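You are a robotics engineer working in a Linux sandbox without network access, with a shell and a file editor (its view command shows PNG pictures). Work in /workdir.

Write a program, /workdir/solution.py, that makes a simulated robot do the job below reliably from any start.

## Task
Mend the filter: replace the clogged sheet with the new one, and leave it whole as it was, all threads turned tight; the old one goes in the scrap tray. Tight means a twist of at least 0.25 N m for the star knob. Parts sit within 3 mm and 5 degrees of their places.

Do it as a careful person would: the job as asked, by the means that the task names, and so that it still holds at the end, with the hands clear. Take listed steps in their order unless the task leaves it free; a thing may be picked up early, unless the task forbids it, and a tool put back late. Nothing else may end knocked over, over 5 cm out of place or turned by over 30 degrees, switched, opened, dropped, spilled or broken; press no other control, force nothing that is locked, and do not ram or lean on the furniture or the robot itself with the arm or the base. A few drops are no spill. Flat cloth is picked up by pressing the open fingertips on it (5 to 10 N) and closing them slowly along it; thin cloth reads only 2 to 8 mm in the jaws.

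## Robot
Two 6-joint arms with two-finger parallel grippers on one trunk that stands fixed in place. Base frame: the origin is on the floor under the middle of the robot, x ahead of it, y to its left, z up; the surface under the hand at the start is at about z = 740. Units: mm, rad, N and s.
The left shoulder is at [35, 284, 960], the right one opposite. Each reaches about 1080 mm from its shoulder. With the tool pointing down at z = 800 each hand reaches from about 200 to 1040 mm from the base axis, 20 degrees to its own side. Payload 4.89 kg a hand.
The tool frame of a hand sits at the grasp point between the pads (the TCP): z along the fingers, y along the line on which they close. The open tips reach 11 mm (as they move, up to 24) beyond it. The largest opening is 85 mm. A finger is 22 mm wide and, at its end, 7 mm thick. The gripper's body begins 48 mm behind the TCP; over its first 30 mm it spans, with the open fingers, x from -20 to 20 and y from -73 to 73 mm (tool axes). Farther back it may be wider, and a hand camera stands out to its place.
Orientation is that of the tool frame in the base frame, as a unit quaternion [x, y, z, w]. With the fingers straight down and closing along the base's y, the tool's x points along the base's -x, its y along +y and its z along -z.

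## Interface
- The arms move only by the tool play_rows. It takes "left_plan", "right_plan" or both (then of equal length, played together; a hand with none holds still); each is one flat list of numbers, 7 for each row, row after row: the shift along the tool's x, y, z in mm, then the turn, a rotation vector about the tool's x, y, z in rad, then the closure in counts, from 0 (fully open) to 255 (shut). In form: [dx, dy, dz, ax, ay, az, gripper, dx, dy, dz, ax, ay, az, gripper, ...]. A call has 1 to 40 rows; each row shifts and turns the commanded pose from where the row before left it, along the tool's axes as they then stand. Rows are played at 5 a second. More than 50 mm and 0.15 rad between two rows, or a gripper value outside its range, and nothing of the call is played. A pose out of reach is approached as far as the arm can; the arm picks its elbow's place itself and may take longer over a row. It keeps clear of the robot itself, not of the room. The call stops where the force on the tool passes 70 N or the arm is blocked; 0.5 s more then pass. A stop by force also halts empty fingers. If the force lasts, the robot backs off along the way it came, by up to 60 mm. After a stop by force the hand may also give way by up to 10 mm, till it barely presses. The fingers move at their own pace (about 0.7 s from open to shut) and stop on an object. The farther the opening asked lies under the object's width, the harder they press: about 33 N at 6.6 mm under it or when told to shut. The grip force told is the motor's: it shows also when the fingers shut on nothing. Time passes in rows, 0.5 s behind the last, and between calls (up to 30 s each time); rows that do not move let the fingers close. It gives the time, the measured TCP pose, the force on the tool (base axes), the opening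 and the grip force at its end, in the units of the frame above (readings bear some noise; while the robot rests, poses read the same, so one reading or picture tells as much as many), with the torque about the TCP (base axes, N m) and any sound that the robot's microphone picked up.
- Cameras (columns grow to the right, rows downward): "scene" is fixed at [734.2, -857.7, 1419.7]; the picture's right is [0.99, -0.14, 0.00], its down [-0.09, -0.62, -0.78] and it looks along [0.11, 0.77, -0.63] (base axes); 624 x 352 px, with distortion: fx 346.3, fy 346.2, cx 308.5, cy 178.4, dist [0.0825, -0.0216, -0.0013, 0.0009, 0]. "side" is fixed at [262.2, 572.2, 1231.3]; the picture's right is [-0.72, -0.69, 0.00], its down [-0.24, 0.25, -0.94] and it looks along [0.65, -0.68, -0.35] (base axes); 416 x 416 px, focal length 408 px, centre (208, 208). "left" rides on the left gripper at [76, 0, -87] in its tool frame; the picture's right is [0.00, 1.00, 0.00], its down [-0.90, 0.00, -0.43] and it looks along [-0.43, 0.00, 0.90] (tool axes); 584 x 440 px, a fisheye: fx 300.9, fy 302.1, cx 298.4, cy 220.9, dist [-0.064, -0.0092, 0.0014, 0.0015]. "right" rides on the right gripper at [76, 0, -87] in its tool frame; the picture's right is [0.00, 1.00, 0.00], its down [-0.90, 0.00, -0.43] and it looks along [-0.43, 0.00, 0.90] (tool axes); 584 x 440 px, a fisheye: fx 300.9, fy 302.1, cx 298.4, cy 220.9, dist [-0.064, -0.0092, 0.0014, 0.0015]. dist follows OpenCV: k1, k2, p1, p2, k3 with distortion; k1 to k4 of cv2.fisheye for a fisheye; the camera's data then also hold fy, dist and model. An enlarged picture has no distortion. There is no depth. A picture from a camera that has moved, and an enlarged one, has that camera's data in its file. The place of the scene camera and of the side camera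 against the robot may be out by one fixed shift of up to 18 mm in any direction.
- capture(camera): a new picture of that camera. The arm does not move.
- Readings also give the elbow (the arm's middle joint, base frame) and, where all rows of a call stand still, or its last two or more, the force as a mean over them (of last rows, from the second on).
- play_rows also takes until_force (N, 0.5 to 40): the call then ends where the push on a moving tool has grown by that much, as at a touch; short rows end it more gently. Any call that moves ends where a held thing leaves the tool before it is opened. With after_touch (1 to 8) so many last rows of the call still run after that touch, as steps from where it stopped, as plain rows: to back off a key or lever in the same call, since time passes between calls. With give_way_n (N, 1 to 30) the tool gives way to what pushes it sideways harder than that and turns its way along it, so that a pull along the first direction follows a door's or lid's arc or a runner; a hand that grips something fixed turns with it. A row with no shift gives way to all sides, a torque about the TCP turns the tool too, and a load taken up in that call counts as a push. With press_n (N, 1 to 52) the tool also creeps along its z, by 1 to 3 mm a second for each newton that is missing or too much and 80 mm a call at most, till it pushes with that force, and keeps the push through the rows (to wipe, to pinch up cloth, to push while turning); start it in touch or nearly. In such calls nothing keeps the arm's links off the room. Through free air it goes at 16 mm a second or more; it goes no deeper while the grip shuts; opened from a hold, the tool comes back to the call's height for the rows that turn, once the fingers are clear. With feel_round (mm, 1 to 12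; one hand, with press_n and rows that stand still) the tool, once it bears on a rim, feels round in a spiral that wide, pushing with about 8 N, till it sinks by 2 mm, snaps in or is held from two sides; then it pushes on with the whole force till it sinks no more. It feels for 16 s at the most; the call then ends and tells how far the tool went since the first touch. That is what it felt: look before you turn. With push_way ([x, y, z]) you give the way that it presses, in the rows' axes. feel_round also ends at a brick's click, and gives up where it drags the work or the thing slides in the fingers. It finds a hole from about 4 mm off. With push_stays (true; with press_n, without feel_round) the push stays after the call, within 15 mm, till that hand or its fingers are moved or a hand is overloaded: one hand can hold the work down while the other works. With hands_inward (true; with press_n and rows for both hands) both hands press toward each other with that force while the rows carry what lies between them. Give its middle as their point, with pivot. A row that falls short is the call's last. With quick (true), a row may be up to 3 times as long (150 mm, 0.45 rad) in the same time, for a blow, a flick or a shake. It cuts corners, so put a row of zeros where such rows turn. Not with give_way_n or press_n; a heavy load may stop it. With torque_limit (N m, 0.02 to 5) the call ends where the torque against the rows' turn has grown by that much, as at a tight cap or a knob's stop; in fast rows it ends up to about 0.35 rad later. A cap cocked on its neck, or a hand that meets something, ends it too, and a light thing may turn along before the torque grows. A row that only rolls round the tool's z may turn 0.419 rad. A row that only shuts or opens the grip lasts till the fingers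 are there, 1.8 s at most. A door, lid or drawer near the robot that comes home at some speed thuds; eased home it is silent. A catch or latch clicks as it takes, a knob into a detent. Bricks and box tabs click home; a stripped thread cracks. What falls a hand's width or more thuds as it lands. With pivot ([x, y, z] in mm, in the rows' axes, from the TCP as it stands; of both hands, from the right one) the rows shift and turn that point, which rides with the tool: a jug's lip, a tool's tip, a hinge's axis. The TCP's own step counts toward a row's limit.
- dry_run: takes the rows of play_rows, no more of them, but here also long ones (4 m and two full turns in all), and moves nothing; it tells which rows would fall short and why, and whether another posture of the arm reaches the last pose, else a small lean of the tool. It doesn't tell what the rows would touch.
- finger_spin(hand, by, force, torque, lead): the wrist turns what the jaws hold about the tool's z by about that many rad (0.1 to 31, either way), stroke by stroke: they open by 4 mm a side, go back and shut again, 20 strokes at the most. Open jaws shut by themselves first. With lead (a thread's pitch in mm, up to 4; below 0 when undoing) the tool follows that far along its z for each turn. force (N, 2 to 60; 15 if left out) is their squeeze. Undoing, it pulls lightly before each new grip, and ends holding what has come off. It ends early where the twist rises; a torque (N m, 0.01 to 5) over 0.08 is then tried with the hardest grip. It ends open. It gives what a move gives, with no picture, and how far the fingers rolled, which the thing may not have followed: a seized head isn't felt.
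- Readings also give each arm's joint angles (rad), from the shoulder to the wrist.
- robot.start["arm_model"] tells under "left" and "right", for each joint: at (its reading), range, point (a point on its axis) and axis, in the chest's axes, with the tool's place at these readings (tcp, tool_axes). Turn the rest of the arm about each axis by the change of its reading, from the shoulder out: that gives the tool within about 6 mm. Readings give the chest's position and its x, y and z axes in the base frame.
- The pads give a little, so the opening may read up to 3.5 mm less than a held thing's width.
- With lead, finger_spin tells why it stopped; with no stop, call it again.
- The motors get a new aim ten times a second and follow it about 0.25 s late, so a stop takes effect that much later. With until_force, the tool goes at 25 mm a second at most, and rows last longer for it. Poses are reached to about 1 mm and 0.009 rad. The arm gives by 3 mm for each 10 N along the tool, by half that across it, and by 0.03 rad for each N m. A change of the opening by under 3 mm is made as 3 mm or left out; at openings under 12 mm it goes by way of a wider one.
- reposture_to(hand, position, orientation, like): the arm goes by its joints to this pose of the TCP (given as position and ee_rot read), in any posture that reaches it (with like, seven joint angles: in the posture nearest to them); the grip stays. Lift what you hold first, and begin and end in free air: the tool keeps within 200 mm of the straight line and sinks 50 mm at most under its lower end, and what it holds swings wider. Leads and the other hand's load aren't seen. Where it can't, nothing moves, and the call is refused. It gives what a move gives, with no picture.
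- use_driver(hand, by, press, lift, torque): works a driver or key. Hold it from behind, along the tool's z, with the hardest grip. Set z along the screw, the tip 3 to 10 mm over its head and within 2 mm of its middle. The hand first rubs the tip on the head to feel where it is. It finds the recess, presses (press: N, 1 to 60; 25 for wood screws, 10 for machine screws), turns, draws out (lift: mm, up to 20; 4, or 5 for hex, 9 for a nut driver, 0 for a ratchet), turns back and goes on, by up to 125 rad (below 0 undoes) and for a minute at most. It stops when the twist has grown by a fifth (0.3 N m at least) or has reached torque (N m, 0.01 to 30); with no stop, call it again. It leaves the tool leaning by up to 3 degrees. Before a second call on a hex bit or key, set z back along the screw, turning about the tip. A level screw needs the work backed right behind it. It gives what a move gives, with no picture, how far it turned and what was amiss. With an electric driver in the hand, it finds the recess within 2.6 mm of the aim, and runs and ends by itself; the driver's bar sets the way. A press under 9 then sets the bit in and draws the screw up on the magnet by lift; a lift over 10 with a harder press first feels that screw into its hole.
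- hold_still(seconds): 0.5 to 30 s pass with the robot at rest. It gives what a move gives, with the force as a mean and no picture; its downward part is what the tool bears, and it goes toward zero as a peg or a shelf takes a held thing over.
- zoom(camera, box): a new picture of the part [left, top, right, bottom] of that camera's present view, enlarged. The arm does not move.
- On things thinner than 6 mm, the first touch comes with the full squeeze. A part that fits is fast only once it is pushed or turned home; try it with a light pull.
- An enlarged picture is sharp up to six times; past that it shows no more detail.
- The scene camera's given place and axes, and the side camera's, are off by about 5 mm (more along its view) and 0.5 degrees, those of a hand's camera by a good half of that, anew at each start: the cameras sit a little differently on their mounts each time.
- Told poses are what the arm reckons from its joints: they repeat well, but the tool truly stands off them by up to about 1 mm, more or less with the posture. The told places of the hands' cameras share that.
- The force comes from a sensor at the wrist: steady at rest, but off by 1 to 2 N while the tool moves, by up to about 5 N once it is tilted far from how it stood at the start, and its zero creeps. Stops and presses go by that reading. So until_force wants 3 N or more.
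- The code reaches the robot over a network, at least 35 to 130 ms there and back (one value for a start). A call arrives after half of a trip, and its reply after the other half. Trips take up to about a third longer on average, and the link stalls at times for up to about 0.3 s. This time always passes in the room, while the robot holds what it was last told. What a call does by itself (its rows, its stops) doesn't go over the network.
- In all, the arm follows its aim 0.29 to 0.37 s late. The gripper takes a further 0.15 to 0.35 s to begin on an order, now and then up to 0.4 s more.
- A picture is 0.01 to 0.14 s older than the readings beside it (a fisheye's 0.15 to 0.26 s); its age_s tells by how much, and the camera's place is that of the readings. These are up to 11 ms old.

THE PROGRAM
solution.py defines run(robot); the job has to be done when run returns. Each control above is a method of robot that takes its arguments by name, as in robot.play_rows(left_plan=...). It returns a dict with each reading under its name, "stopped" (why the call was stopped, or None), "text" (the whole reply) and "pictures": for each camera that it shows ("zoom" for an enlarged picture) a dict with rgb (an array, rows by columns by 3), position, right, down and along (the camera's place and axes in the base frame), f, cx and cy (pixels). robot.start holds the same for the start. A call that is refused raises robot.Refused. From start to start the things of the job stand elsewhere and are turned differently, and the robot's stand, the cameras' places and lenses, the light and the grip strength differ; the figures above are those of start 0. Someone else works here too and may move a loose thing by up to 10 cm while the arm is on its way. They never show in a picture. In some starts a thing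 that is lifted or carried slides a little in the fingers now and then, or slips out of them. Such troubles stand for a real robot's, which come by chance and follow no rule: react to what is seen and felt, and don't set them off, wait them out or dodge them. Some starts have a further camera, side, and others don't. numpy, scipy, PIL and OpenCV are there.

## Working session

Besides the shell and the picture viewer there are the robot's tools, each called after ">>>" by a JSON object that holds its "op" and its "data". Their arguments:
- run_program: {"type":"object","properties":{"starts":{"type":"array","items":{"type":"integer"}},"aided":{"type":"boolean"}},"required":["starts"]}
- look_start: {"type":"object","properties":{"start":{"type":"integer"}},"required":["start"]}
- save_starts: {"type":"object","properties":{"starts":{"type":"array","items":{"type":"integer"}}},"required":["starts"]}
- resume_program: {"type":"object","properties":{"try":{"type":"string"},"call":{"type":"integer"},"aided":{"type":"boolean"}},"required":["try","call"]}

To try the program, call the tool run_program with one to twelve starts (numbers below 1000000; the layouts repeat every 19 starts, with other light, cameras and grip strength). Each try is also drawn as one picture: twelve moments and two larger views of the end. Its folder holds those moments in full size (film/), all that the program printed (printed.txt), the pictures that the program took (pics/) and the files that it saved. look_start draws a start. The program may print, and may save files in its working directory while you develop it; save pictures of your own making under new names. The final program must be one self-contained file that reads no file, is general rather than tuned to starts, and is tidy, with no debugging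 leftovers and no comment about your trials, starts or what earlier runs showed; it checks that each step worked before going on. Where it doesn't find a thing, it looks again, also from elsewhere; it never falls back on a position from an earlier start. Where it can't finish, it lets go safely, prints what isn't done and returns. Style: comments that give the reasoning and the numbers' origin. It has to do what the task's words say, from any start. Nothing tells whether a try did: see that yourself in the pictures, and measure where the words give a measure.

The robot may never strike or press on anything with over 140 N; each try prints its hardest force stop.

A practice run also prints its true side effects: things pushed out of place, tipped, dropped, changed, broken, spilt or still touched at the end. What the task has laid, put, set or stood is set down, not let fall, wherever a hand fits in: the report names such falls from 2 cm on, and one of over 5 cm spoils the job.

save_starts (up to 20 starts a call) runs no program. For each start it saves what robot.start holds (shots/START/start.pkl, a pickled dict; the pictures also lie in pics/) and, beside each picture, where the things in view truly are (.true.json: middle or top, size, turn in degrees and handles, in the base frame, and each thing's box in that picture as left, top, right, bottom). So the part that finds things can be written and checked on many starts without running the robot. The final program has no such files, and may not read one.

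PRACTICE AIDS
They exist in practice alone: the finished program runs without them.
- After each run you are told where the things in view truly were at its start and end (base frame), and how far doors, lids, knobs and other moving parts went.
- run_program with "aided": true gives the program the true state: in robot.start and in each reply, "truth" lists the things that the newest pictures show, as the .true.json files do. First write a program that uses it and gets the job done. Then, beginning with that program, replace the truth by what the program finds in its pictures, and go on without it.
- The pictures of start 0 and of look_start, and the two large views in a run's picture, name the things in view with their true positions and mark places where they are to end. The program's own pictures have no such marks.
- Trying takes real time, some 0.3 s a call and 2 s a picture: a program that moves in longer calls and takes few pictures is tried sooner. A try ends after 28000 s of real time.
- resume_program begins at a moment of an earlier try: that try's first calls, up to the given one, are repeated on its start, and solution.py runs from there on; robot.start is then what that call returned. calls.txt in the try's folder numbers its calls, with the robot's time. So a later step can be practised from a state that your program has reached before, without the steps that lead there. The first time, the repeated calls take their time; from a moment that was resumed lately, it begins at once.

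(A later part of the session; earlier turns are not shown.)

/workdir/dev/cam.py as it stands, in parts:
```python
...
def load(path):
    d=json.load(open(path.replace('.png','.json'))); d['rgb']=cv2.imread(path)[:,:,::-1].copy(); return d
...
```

View /tmp/m.png

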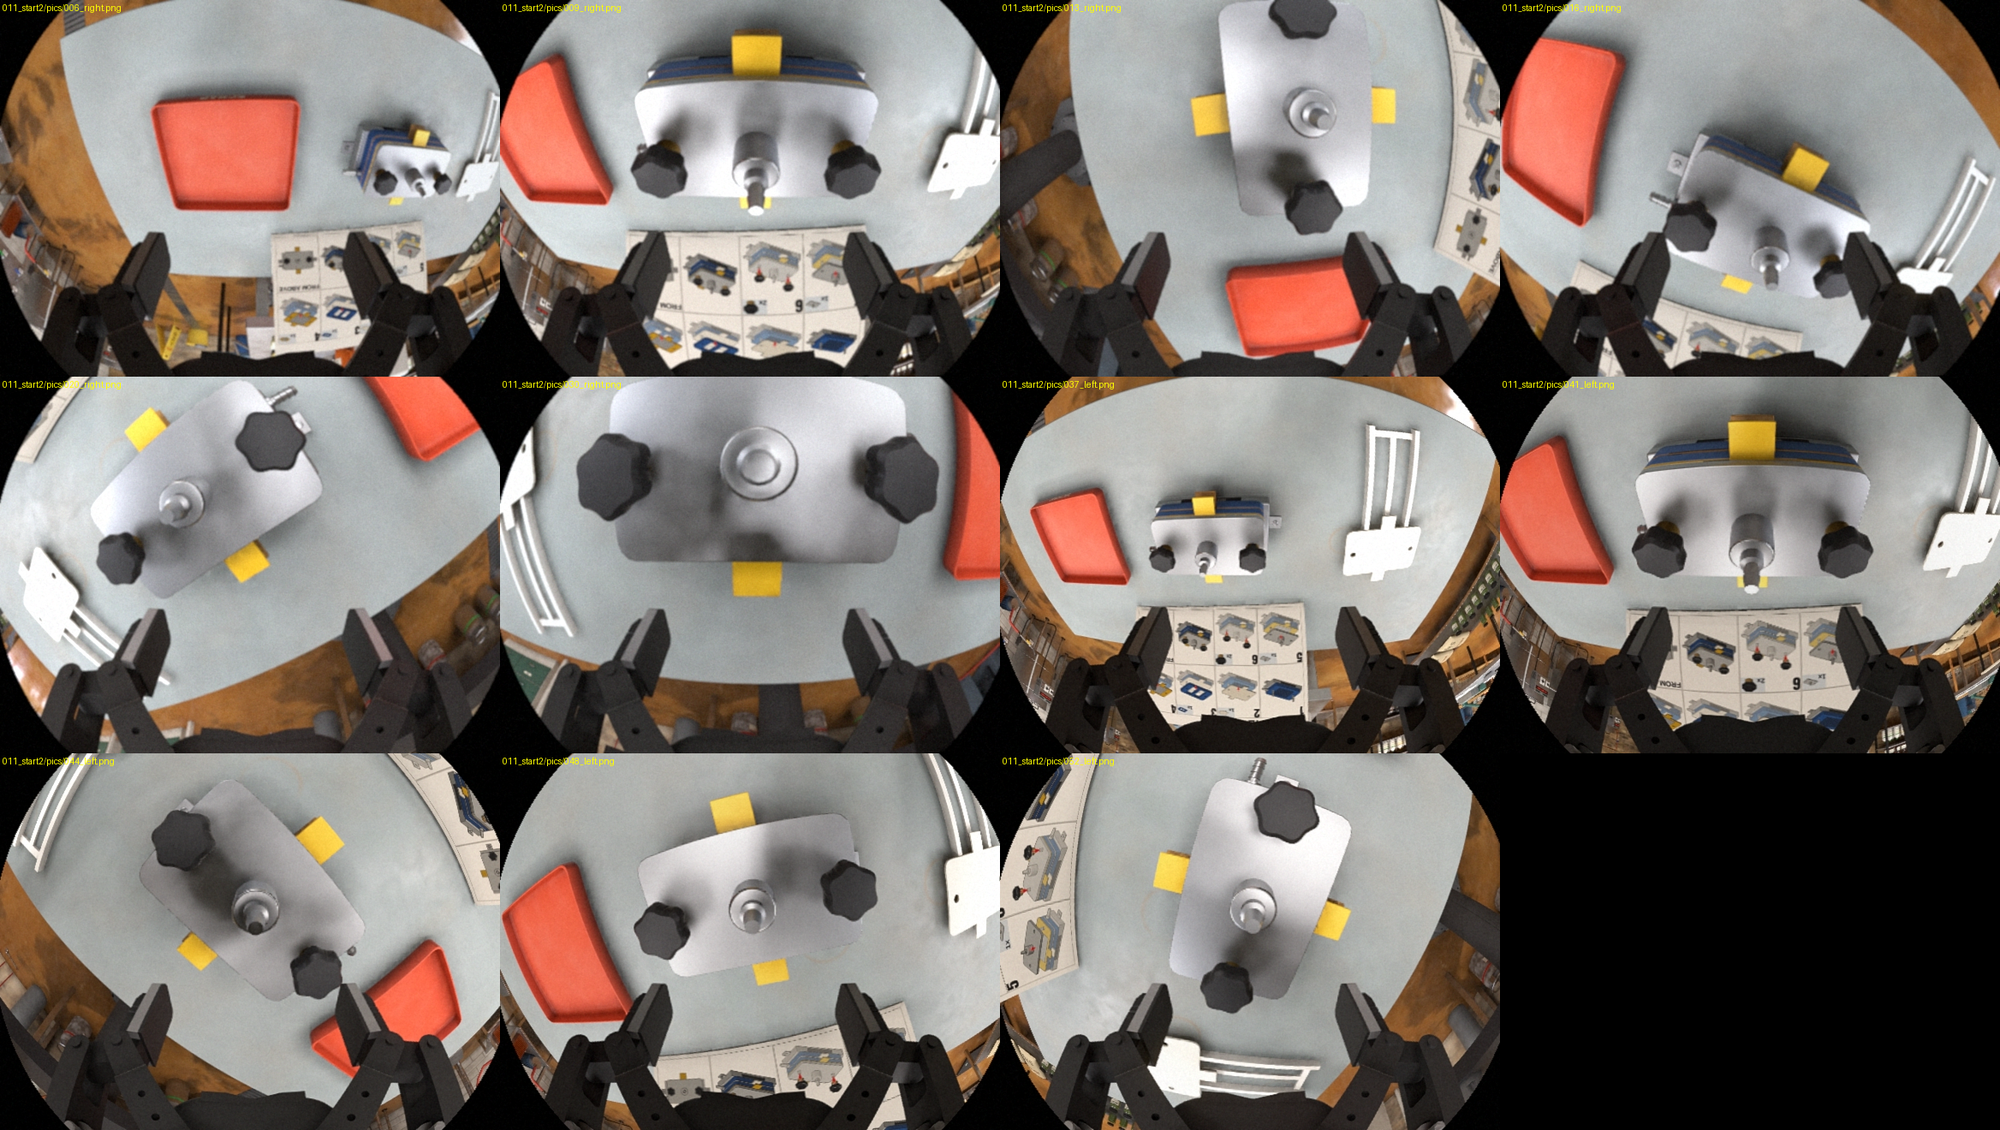

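```bash
cd /workdir; ls; ls dev runs; cat dev/p0_head.py; cat dev/e8.py; nproc; free -g
```

```text
dev
pics
runs
shots
solution.py
start0
dev:
cam.py
core.py
e1.py
e2.py
e3.py
e4.py
e5.py
e6.py
e7.py
e8.py
last.sh
mont.py
p0_head.py

runs:
002_start0
003_start0
004_start0
005_start0
006_start0
007_start0
008_start0
009_start0
010_start0
011_start13
011_start2
011_start3
011_start7
import cv2
import numpy as np
from scipy.optimize import least_squares
from scipy.spatial.transform import Rotation

UP = np.array([0.0, 0.0, 1.0])


class Trouble(Exception):
    """A step that could not be done."""


def pose(position, rotation=np.eye(3)):
    """A 4 x 4 transform."""
    T = np.eye(4)
    T[:3, :3], T[:3, 3] = rotation, position
    return T


def turn(vector):
    return Rotation.from_rotvec(vector).as_matrix()


def turn_between(A, B):
    """The rotation vector from pose A to pose B, in A's axes."""
    return Rotation.from_matrix(A[:3, :3].T @ B[:3, :3]).as_rotvec()


def level(x, y, z, yaw=0.0):
    return pose([x, y, z], turn(UP * yaw))


def yaw_of(T):
    return np.arctan2(T[1, 0], T[0, 0])


def tilt_of(T):
    return np.arccos(min(1.0, abs(T[2, 2])))


def moved(T, shift):
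    """T shifted along the base's axes."""
    return pose(T[:3, 3] + shift, T[:3, :3])


def at_height(T, z):
    return moved(T, UP * (z - T[2, 3]))


def nudged(T, step):
    """T shifted by step[:3] and turned by step[3:], in its own axes."""
    return T @ pose(step[:3], turn(step[3:]))


def apply(T, points):
    return points @ T[:3, :3].T + T[:3, 3]


def wrap(angle, period=2 * np.pi):
    return (angle + period / 2) % period - period / 2


def hand_down(x, y, z, yaw=0.0, lean=0.0):
    """A tool pose with the fingers down. At yaw 0 the camera is on the robot's
    side; a lean swings the fingertips away from the camera's side."""
    return level(x, y, z, yaw) @ pose([0, 0, 0], turn([0, np.pi - lean, 0]))

import time
inv=np.linalg.inv
class Arm:
    def __init__(s,robot,name):
        s.robot=robot; s.name=name; s.side=1 if name=='left' else -1; s.closure=0
        s.base=np.array([60,420.*s.side,960]); s.read(robot.start)
    def read(s,r):
        s.r=r; s.T=pose(r[s.name+'_position'],Rotation.from_quat(r[s.name+'_ee_rot']).as_matrix())
    def posture(s,T):
        z=T[:3,2]; w=T[:3,3]-242*z-s.base
        az=np.arctan2(w[1],w[0])+s.side*np.arcsin(133.3/np.hypot(w[0],w[1]))
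        out=np.array([np.cos(az),np.sin(az),0]); a=np.cross(z,np.cross(UP,out)); a/=np.linalg.norm(a)
        c=w-99.7*a
        return np.hypot(c@out,c[2]), np.arctan2(np.cross(-a,T[:3,0])@z,-a@T[:3,0])
    def rolled(s,T,q): return nudged(T,[0,0,0,0,0,q-s.posture(T)[1]])
    def play(s,rows,**k):
        for i in range(0,len(rows),40):
            s.read(s.robot.play_rows(**{s.name+'_plan':[float(v) for r in rows[i:i+40] for v in r]},**k))
    def go(s,T,step=48,**k):
        rows=[]; A=s.T
        dq=s.posture(T)[1]-s.posture(A)[1]
        if abs(dq)>.6:
            n=int(np.ceil(abs(dq)/.41)); rows+=[[0,0,0,0,0,dq/n,s.closure]]*n; A=nudged(A,[0,0,0,0,0,dq])
        rv=turn_between(A,T); d=T[:3,3]-A[:3,3]
        n=int(max(1,np.ceil(np.linalg.norm(d)/step),np.ceil(np.linalg.norm(rv)/.145)))
        rows+=[[*((A[:3,:3]@turn(rv*i/n)).T@d/n),*(rv/n),s.closure] for i in range(n)]
        s.play(rows,**k)
        return s.T[:3,3]-T[:3,3], T[:3,:3]@turn_between(T,s.T)
    def cap(s):
        s.play([[0,0,0,0,0,0,s.closure]])
        p=s.robot.capture(camera=s.name)['pictures'][s.name]
        C=pose(p['position'],np.array([p['right'],p['down'],p['along']]).T)
        print('cap',s.name,np.round(s.T[:3,3],1),np.round((inv(s.T)@C)[:3,3],2),np.round((inv(s.T)@C)[:3,2],4),np.round(s.posture(s.T),3),s.r[s.name+'_joint angles'][6])
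def run(robot):
    np.set_printoptions(suppress=True,linewidth=200); t0=time.time()
    f=np.array([t for t in robot.start['truth'] if t['name']=='filter frame'][0]['centre']); f[2]=817
    arms=[Arm(robot,'right'),Arm(robot,'left')]
    for a in arms: a.go(hand_down(500,a.side*430,1080))
    for a in arms:
        a.go(hand_down(720,a.side*170,1060,0,.3)); a.cap()
        for q,lean in ((0,.4),(2.1,0),(0,0),(-2.1,0)):
            T=hand_down(f[0],f[1],917,0,lean)
            T=a.rolled(T,q) if lean==0 else T
            T=moved(T,-T[:3,0]*25*(lean==0)+np.array([-20,0,0])*(lean>0))
            while a.posture(T)[0]>810:
                d=a.base-T[:3,3]; d[2]=0; T=moved(T,d/np.linalg.norm(d)*3)
            a.go(T); a.cap()
        if a.name=='right':
            T=hand_down(f[0]-70,f[1],890,np.pi)
            a.go(moved(T,[0,0,20]))
            for k in range(4): print('fine',*np.round(np.concatenate(a.go(T))*[1,1,1,1e3,1e3,1e3],1))
            print('down',*np.round(np.concatenate(a.go(moved(T,[0,0,-6]),step=3))*[1,1,1,1e3,1e3,1e3],1))
            print('down',*np.round(np.concatenate(a.go(moved(T,[0,0,-25]),step=4))*[1,1,1,1e3,1e3,1e3],1))
            a.cap(); a.go(moved(T,[0,0,20]))
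        a.go(hand_down(500,a.side*430,1080))
    print('real',time.time()-t0)
2
               total        used        free      shared  buff/cache   available
Mem:               3           0           3           0           0           3
Swap:              0           0           0
```

```bash
cd /workdir; cat dev/core.py; cat dev/cam.py; cat dev/mont.py; cat dev/last.sh; ls runs/011_start2/pics; cat runs/011_start2/pics/*001*.json | head -60
```

```text
import numpy as np, cv2, pickle, time
from scipy.spatial.transform import Rotation as Rot
np.set_printoptions(suppress=True,linewidth=200)
DOWN = Rot.from_quat([0,1,0,0])
def tool(yaw=0,pitch=0,roll=0):
    return Rot.from_euler('z',yaw,degrees=True)*Rot.from_euler('y',-pitch,degrees=True)*DOWN*Rot.from_euler('z',roll,degrees=True)
def T(r,name=None):
    for t in r.get('truth',[]):
        if (name is None or name in t['name']) and 'centre' in t: print('   ',t['name'],t['centre'],t['yaw'],t['tilt'],t['foot_top_z'])
def G(w): return float(np.interp(w,[0,18.4,30.3,41.1,52.4,61.2,65.3,85.3],[255,200,165,130,100,70,60,0]))
class Arm:
    def __init__(s,robot,h,g=0):
        s.robot=robot; s.h=h; s.g=g
        s.take(robot.start if h+'_position' in robot.start else robot.hold_still(seconds=.5)); s.sync()
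    def take(s,r):
        h=s.h; s.r=r
        s.pos=np.array(r[h+'_position']); s.rot=Rot.from_quat(r[h+'_ee_rot']); s.F=np.array(r.get(h+'_mean force',r[h+'_ft_force'])); s.M=np.array(r[h+'_ft_torque']); s.w=r[h+'_width']; s.j=r[h+'_joint angles']
    def sync(s): s.p=s.pos.copy(); s.R=s.rot
    def show(s,tag):
        print(tag,s.h[0],s.r['time_s'],s.pos,'err',np.round(s.pos-s.p,1),np.round((s.rot*s.R.inv()).as_rotvec(),3),'F',s.F,'M',s.M,'w',s.w,s.r[s.h+'_gripper_force'],'j7',s.j[6],(s.r['stopped'] or '')[:12], [l for l in s.r['text'].split('\n')[1:] if not l.startswith(('left','right','chest','stopped'))] or '')
    def play(s,rows,tag='play',**k):
        for i in range(0,len(rows),40):
            part=rows[i:i+40]
            s.take(s.robot.play_rows(**{s.h+'_plan':[float(v) for r in part for v in r]},**k))
            for r in part:
                s.p=s.p+s.R.apply(r[:3]); s.R=s.R*Rot.from_rotvec(r[3:6]); s.g=r[6]
            s.show(tag)
            if s.r['stopped'] or 'press_n' in k:
                R=s.R; s.sync()
                if np.abs(np.array(part)[:,3:6]).max()<1e-3: s.R=R
                break
        return s.r
    def rows(s,p1,R1=None,g=None,step=45.,turn=.14):
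        R1=s.R if R1 is None else R1; g=s.g if g is None else g
        d=np.array(p1,float)-s.p
        rv=(s.R.inv()*R1).as_rotvec()
        n=int(max(1,np.ceil(np.linalg.norm(d)/step),np.ceil(np.linalg.norm(rv)/turn)))
        return [[*(s.R*Rot.from_rotvec(rv*i/n)).inv().apply(d/n),*(rv/n),g] for i in range(n)]
    def move(s,p,R=None,g=None,step=45.,turn=.14,**k):
        return s.play(s.rows(p,R,g,step,turn),'move',**k)
    def shift(s,d,**k): return s.move(s.p+d,**k)
    def grip(s,g): return s.play([[0,0,0,0,0,0,g]],'grip')
    def rollrows(s,a,dz=0,g=None,rate=.41):
        n=int(np.ceil(abs(a)/rate)); return [[0,0,dz/n,0,0,a/n,s.g if g is None else g]]*n
    def roll(s,a,dz=0,g=None,rate=.41,**k): return s.play(s.rollrows(a,dz,g,rate),'roll',**k)
    def still(s,t=.5): s.take(s.robot.hold_still(seconds=t)); s.show('still')
    def cap(s): return s.robot.capture(camera=s.h)
    def zoom(s,box): return s.robot.zoom(camera=s.h,box=box)
import numpy as np, cv2, json, pickle
from scipy.spatial.transform import Rotation as Rot
np.set_printoptions(suppress=True,linewidth=200,precision=2)
def load(path):
    d=json.load(open(path.replace('.png','.json'))); d['rgb']=cv2.imread(path)[:,:,::-1].copy(); return d
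def project(d,P):
    R=np.array([d['right'],d['down'],d['along']]); c=(P-np.array(d['position']))@R.T
    x,y,z=c[...,0],c[...,1],c[...,2]; k=d.get('dist')
    if d.get('model')=='fisheye':
        r=np.hypot(x,y)+1e-9; t=np.arctan2(r,z); t2=t*t
        s=t*(1+t2*(k[0]+t2*(k[1]+t2*(k[2]+t2*k[3]))))/r; a,b=x*s,y*s
    else:
        a,b=x/z,y/z
        if k is not None:
            r2=a*a+b*b; s=1+r2*(k[0]+r2*(k[1]+r2*k[4]))
            a,b=a*s+2*k[2]*a*b+k[3]*(r2+2*a*a),b*s+k[2]*(r2+2*b*b)+2*k[3]*a*b
    return np.stack([a*d['f']+d['cx'],b*d.get('fy',d['f'])+d['cy']],-1)
def rect(d,x0,x1,y0,y1,z,mm):
    X,Y=np.meshgrid(np.arange(x1,x0,-mm),np.arange(y1,y0,-mm),indexing='ij')
    uv=project(d,np.stack([X,Y,np.full_like(X,z,dtype=float)],-1)).astype(np.float32)
    return cv2.remap(d['rgb'],uv[...,0],uv[...,1],cv2.INTER_LINEAR)
import sys
from PIL import Image, ImageDraw
out=sys.argv[1]; cols=int(sys.argv[2]); fs=sys.argv[3:]
ims=[Image.open(f).convert('RGB') for f in fs]
w=max(i.size[0] for i in ims);h=max(i.size[1] for i in ims)
M=Image.new('RGB',(w*cols,h*((len(ims)+cols-1)//cols)))
for i,im in enumerate(ims):
    ImageDraw.Draw(im).text((3,3),'/'.join(fs[i].split('/')[-3:]),fill=(255,255,0))
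    M.paste(im,((i%cols)*w,(i//cols)*h))
if M.size[0]>2000: M=M.resize((2000,int(M.size[1]*2000/M.size[0])),Image.LANCZOS)
M.save(out)
#!/bin/bash
cd /workdir; date; d=$(ls -d runs/* | tail -1); echo $d; cut -c1-${W:-200} $d/printed.txt | tail -${L:-100};  python3 dev/mont.py /tmp/m.png ${2:-3} $(ls $d/pics/*.png | grep -v 000_ | tail -${1:-6})
000_left.json
000_left.png
000_right.json
000_right.png
000_scene.json
000_scene.png
000_side.json
000_side.png
006_right.json
006_right.png
009_right.json
009_right.png
013_right.json
013_right.png
016_right.json
016_right.png
020_right.json
020_right.png
030_right.json
030_right.png
037_left.json
037_left.png
041_left.json
041_left.png
044_left.json
044_left.png
048_left.json
048_left.png
052_left.json
052_left.pngcat: 'runs/011_start2/pics/*001*.json': No such file or directory
```

```bash
cd /workdir; cat runs/011_start2/pics/006_right.json; echo; cat runs/011_start2/printed.txt; python3 dev/mont.py /tmp/m.png 3 runs/011_start2/pics/0[0-9][1-9]_*.png runs/011_start2/pics/0[23]0_*.png; cat shots/2/pics/*scene.true.json | python3 -c "
import json,sys
d=json.load(sys.stdin)
print(type(d))
for t in (d if isinstance(d,list) else d['things']): print(t)
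"
```

```text
{"position": [621.5, -170.2, 1119.7], "right": [0.003, 1.0, -0.0007], "down": [0.7411, -0.0017, 0.6714], "along": [0.6714, -0.0027, -0.7411], "f": 300.9, "cx": 298.4, "cy": 220.9, "fy": 302.1, "dist": [-0.064, -0.0092, 0.0014, 0.0015], "model": "fisheye", "age_s": 0.205}
cap right [ 719.8 -171.  1057.7] [ 76.37   0.47 -87.61] [-0.4304  0.0001  0.9026] [610.79    0.184] 0.183
cap right [840.1 100.1 916.7] [ 76.28   0.14 -87.59] [-0.4319  0.0001  0.9019] [770.763   0.458] 0.456
cap right [820.   51.3 917.1] [ 76.78  -0.44 -87.48] [-0.431  -0.0008  0.9023] [807.607   2.074] 2.073
cap right [809.5  63.7 916.8] [ 76.4    0.4  -87.67] [-0.4305 -0.0004  0.9026] [808.338  -0.016] -0.017
cap right [797.4  84.9 917.5] [ 75.75   0.08 -87.47] [-0.4298 -0.0008  0.9029] [808.75   -2.088] -2.089
fine 0.0 0.0 0.2 -2.0 -0.0 -4.0
fine -0.1 0.1 0.3 -2.0 -2.0 6.0
fine -0.1 0.0 0.4 6.0 -6.0 -4.0
fine 0.3 0.2 -0.4 0.0 8.0 4.0
down 0.2 0.0 -0.2 -4.0 -0.0 -4.0
down -0.1 -0.1 -0.3 6.0 -2.0 6.0
cap right [789.9  99.9 864.7] [ 75.98  -0.27 -87.75] [-0.4291  0.0003  0.9034] [798.718  -2.679] -2.679
cap left [ 720.2  169.6 1058.7] [ 75.85   0.82 -86.28] [-0.4304  0.0005  0.9026] [609.923  -0.182] 0.182
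cap left [840.2 100.4 916.9] [ 75.78   0.63 -86.24] [-0.4311  0.      0.9023] [668.954  -0.243] 0.243
cap left [842.5  82.1 916.7] [ 77.18   0.17 -86.7 ] [-0.4282 -0.0007  0.9037] [768.3     2.078] -2.077
cap left [884.7  94.5 917.1] [ 75.63   0.39 -86.47] [-0.4304 -0.0001  0.9026] [801.306  -0.   ] 0.0
cap left [852.1 123.8 917.5] [ 76.26  -0.66 -86.28] [-0.4304 -0.0001  0.9026] [761.475  -2.077] 2.077
real 49.462608337402344
<class 'dict'>
{'name': 'new sheet', 'centre': [908.0, 428.0, 758.0], 'size': [170.0, 166.0, 4.0], 'yaw': -82.0, 'tilt': 0, 'foot_top_z': [756.0, 760.0], 'box': [260, 96, 305, 130]}
{'name': 'hop screen', 'centre': [860.0, 100.0, 806.0], 'size': [170.0, 166.0, 4.0], 'yaw': -90.0, 'tilt': 0, 'foot_top_z': [804.0, 808.0], 'box': [277, 157, 331, 194]}
{'name': 'filter frame', 'centre': [860.0, 100.0, 797.0], 'size': [170.0, 110.0, 14.0], 'yaw': -90.0, 'tilt': 0, 'foot_top_z': [790.0, 804.0], 'box': [279, 158, 331, 197]}
{'name': 'pressure plate', 'centre': [860.0, 100.0, 840.0], 'size': [170.0, 110.0, 65.0], 'yaw': -90.0, 'tilt': 0, 'foot_top_z': [808.0, 873.0], 'box': [279, 144, 331, 193]}
{'name': 'star knob', 'centre': [860.0, 168.0, 833.0], 'size': [41.0, 41.0, 33.0], 'yaw': -90.0, 'tilt': 0, 'foot_top_z': [817.0, 850.0], 'box': [289, 140, 302, 154]}
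{'name': 'star knob', 'centre': [860.0, 32.0, 833.0], 'size': [41.0, 41.0, 33.0], 'yaw': -90.0, 'tilt': 0, 'foot_top_z': [817.0, 850.0], 'box': [306, 170, 320, 186]}
{'name': 'clogged sheet', 'centre': [860.0, 100.0, 788.0], 'size': [170.0, 166.0, 4.0], 'yaw': -90.0, 'tilt': 0, 'foot_top_z': [786.0, 790.0], 'box': [277, 162, 331, 198]}
{'name': 'scrap tray', 'top': [880.0, -220.0, 744.0], 'size': [220.0, 220.0], 'yaw': -90.0}
```

View /tmp/m.png

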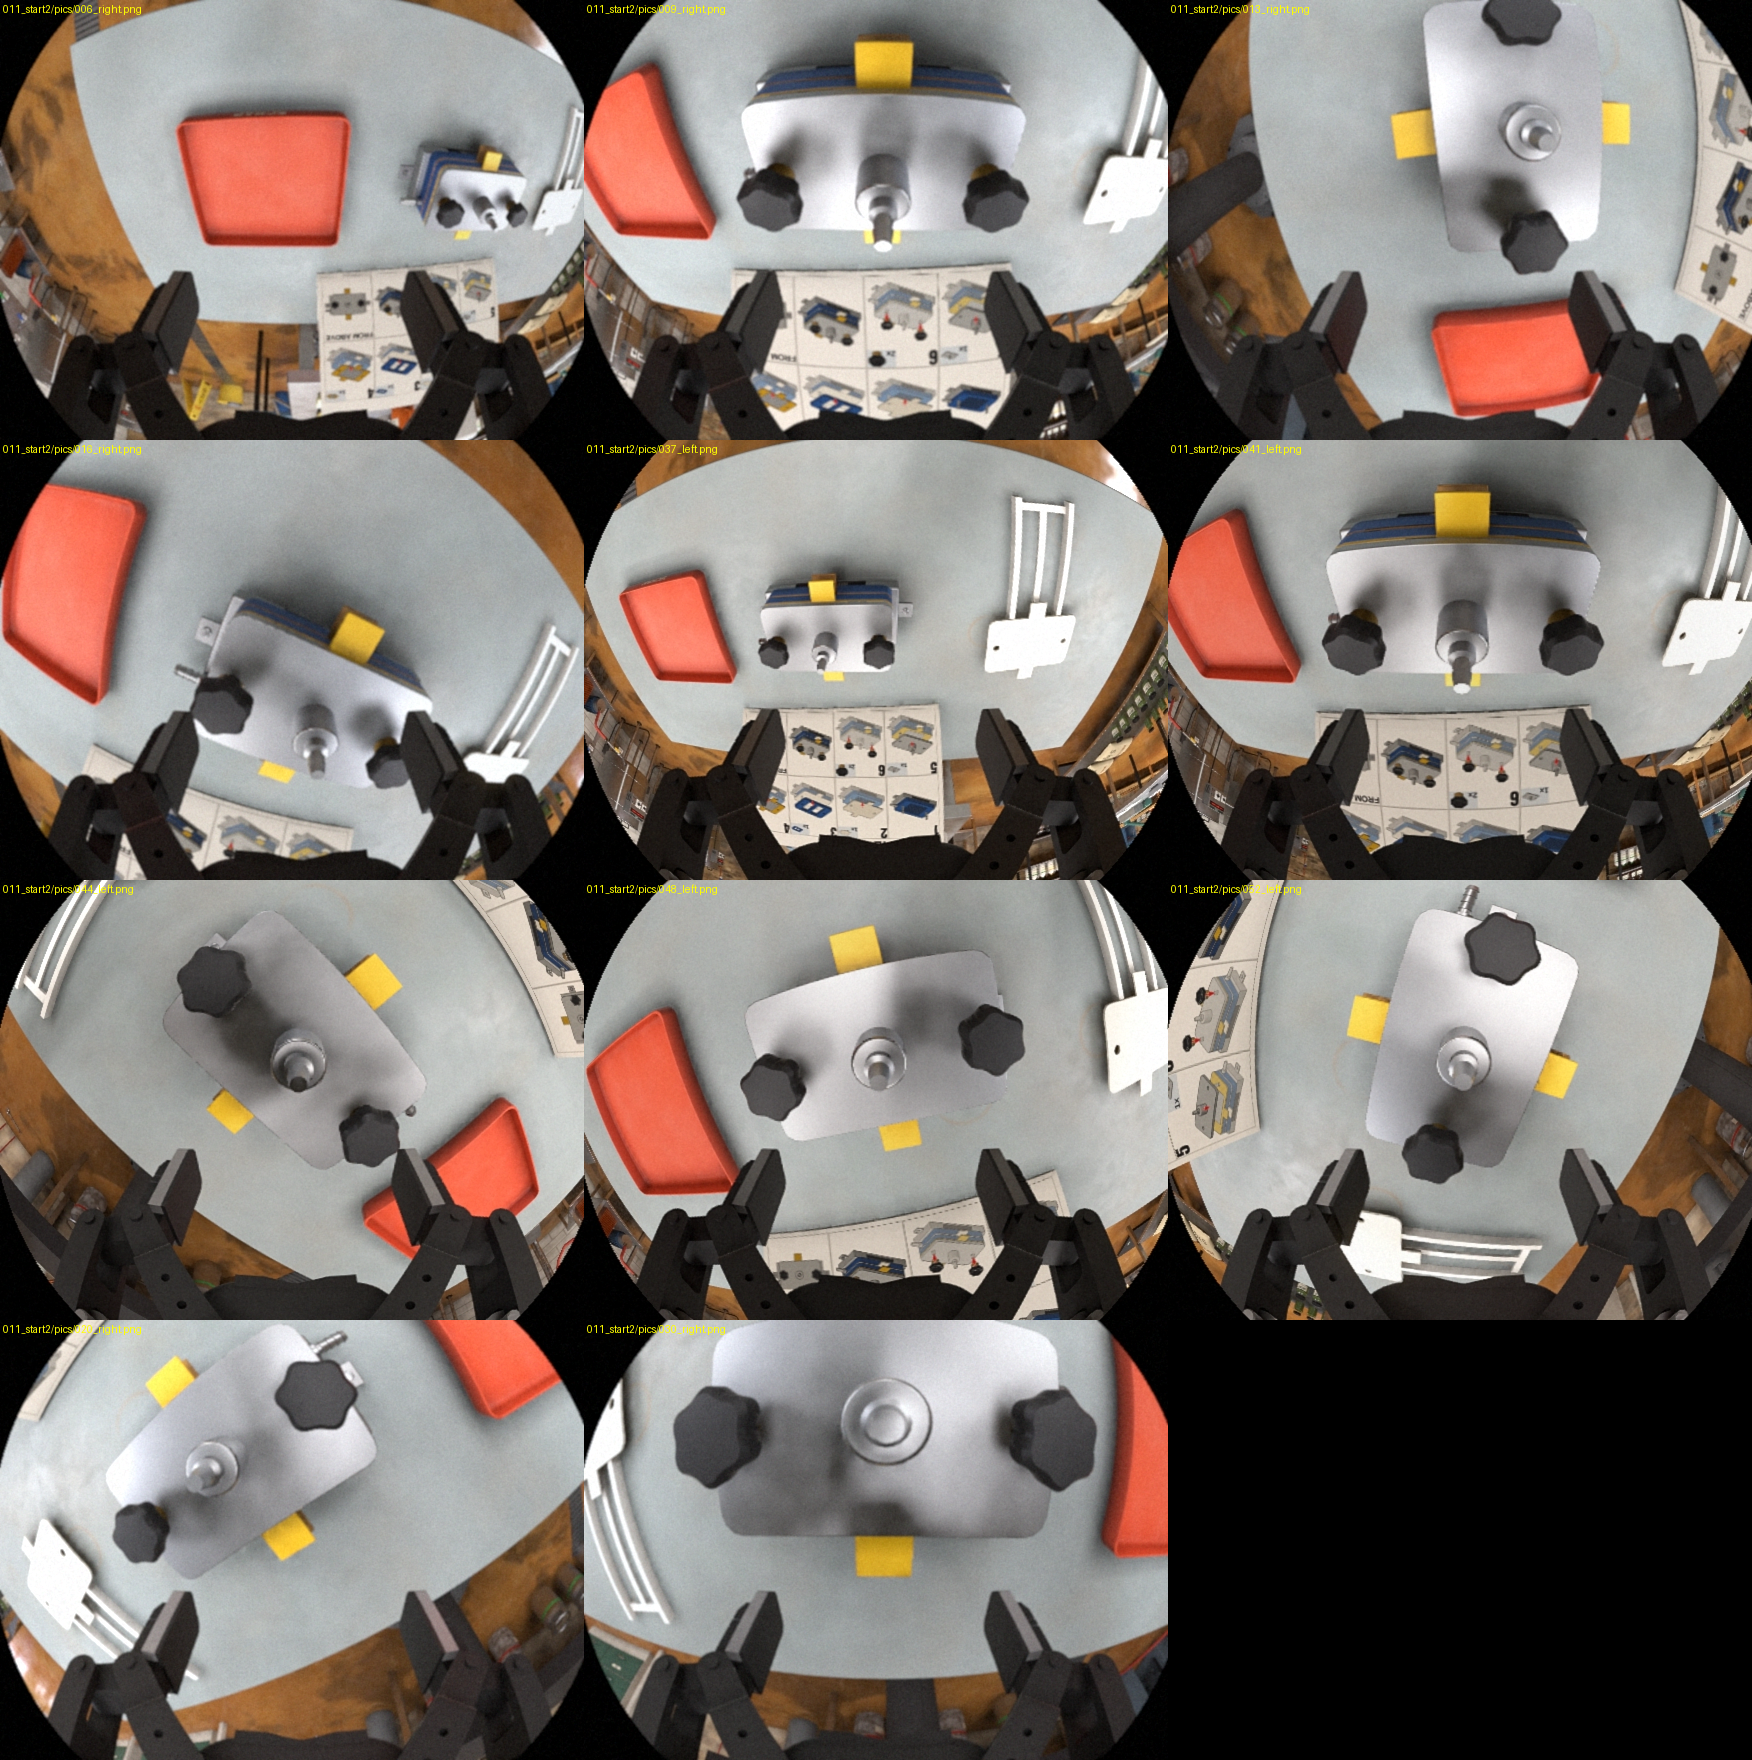

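```bash
cd /workdir; python3 dev/mont.py /tmp/m.png 3 runs/007_start0/pics/{078,086,089,095}_*.png runs/008_start0/pics/{112,115,130,138,146}_*.png; python3 dev/mont.py /tmp/m2.png 3 runs/009_start0/pics/{152,164,171,177,181,184,189,195,202}_*.png
```

```text
(no output)
```

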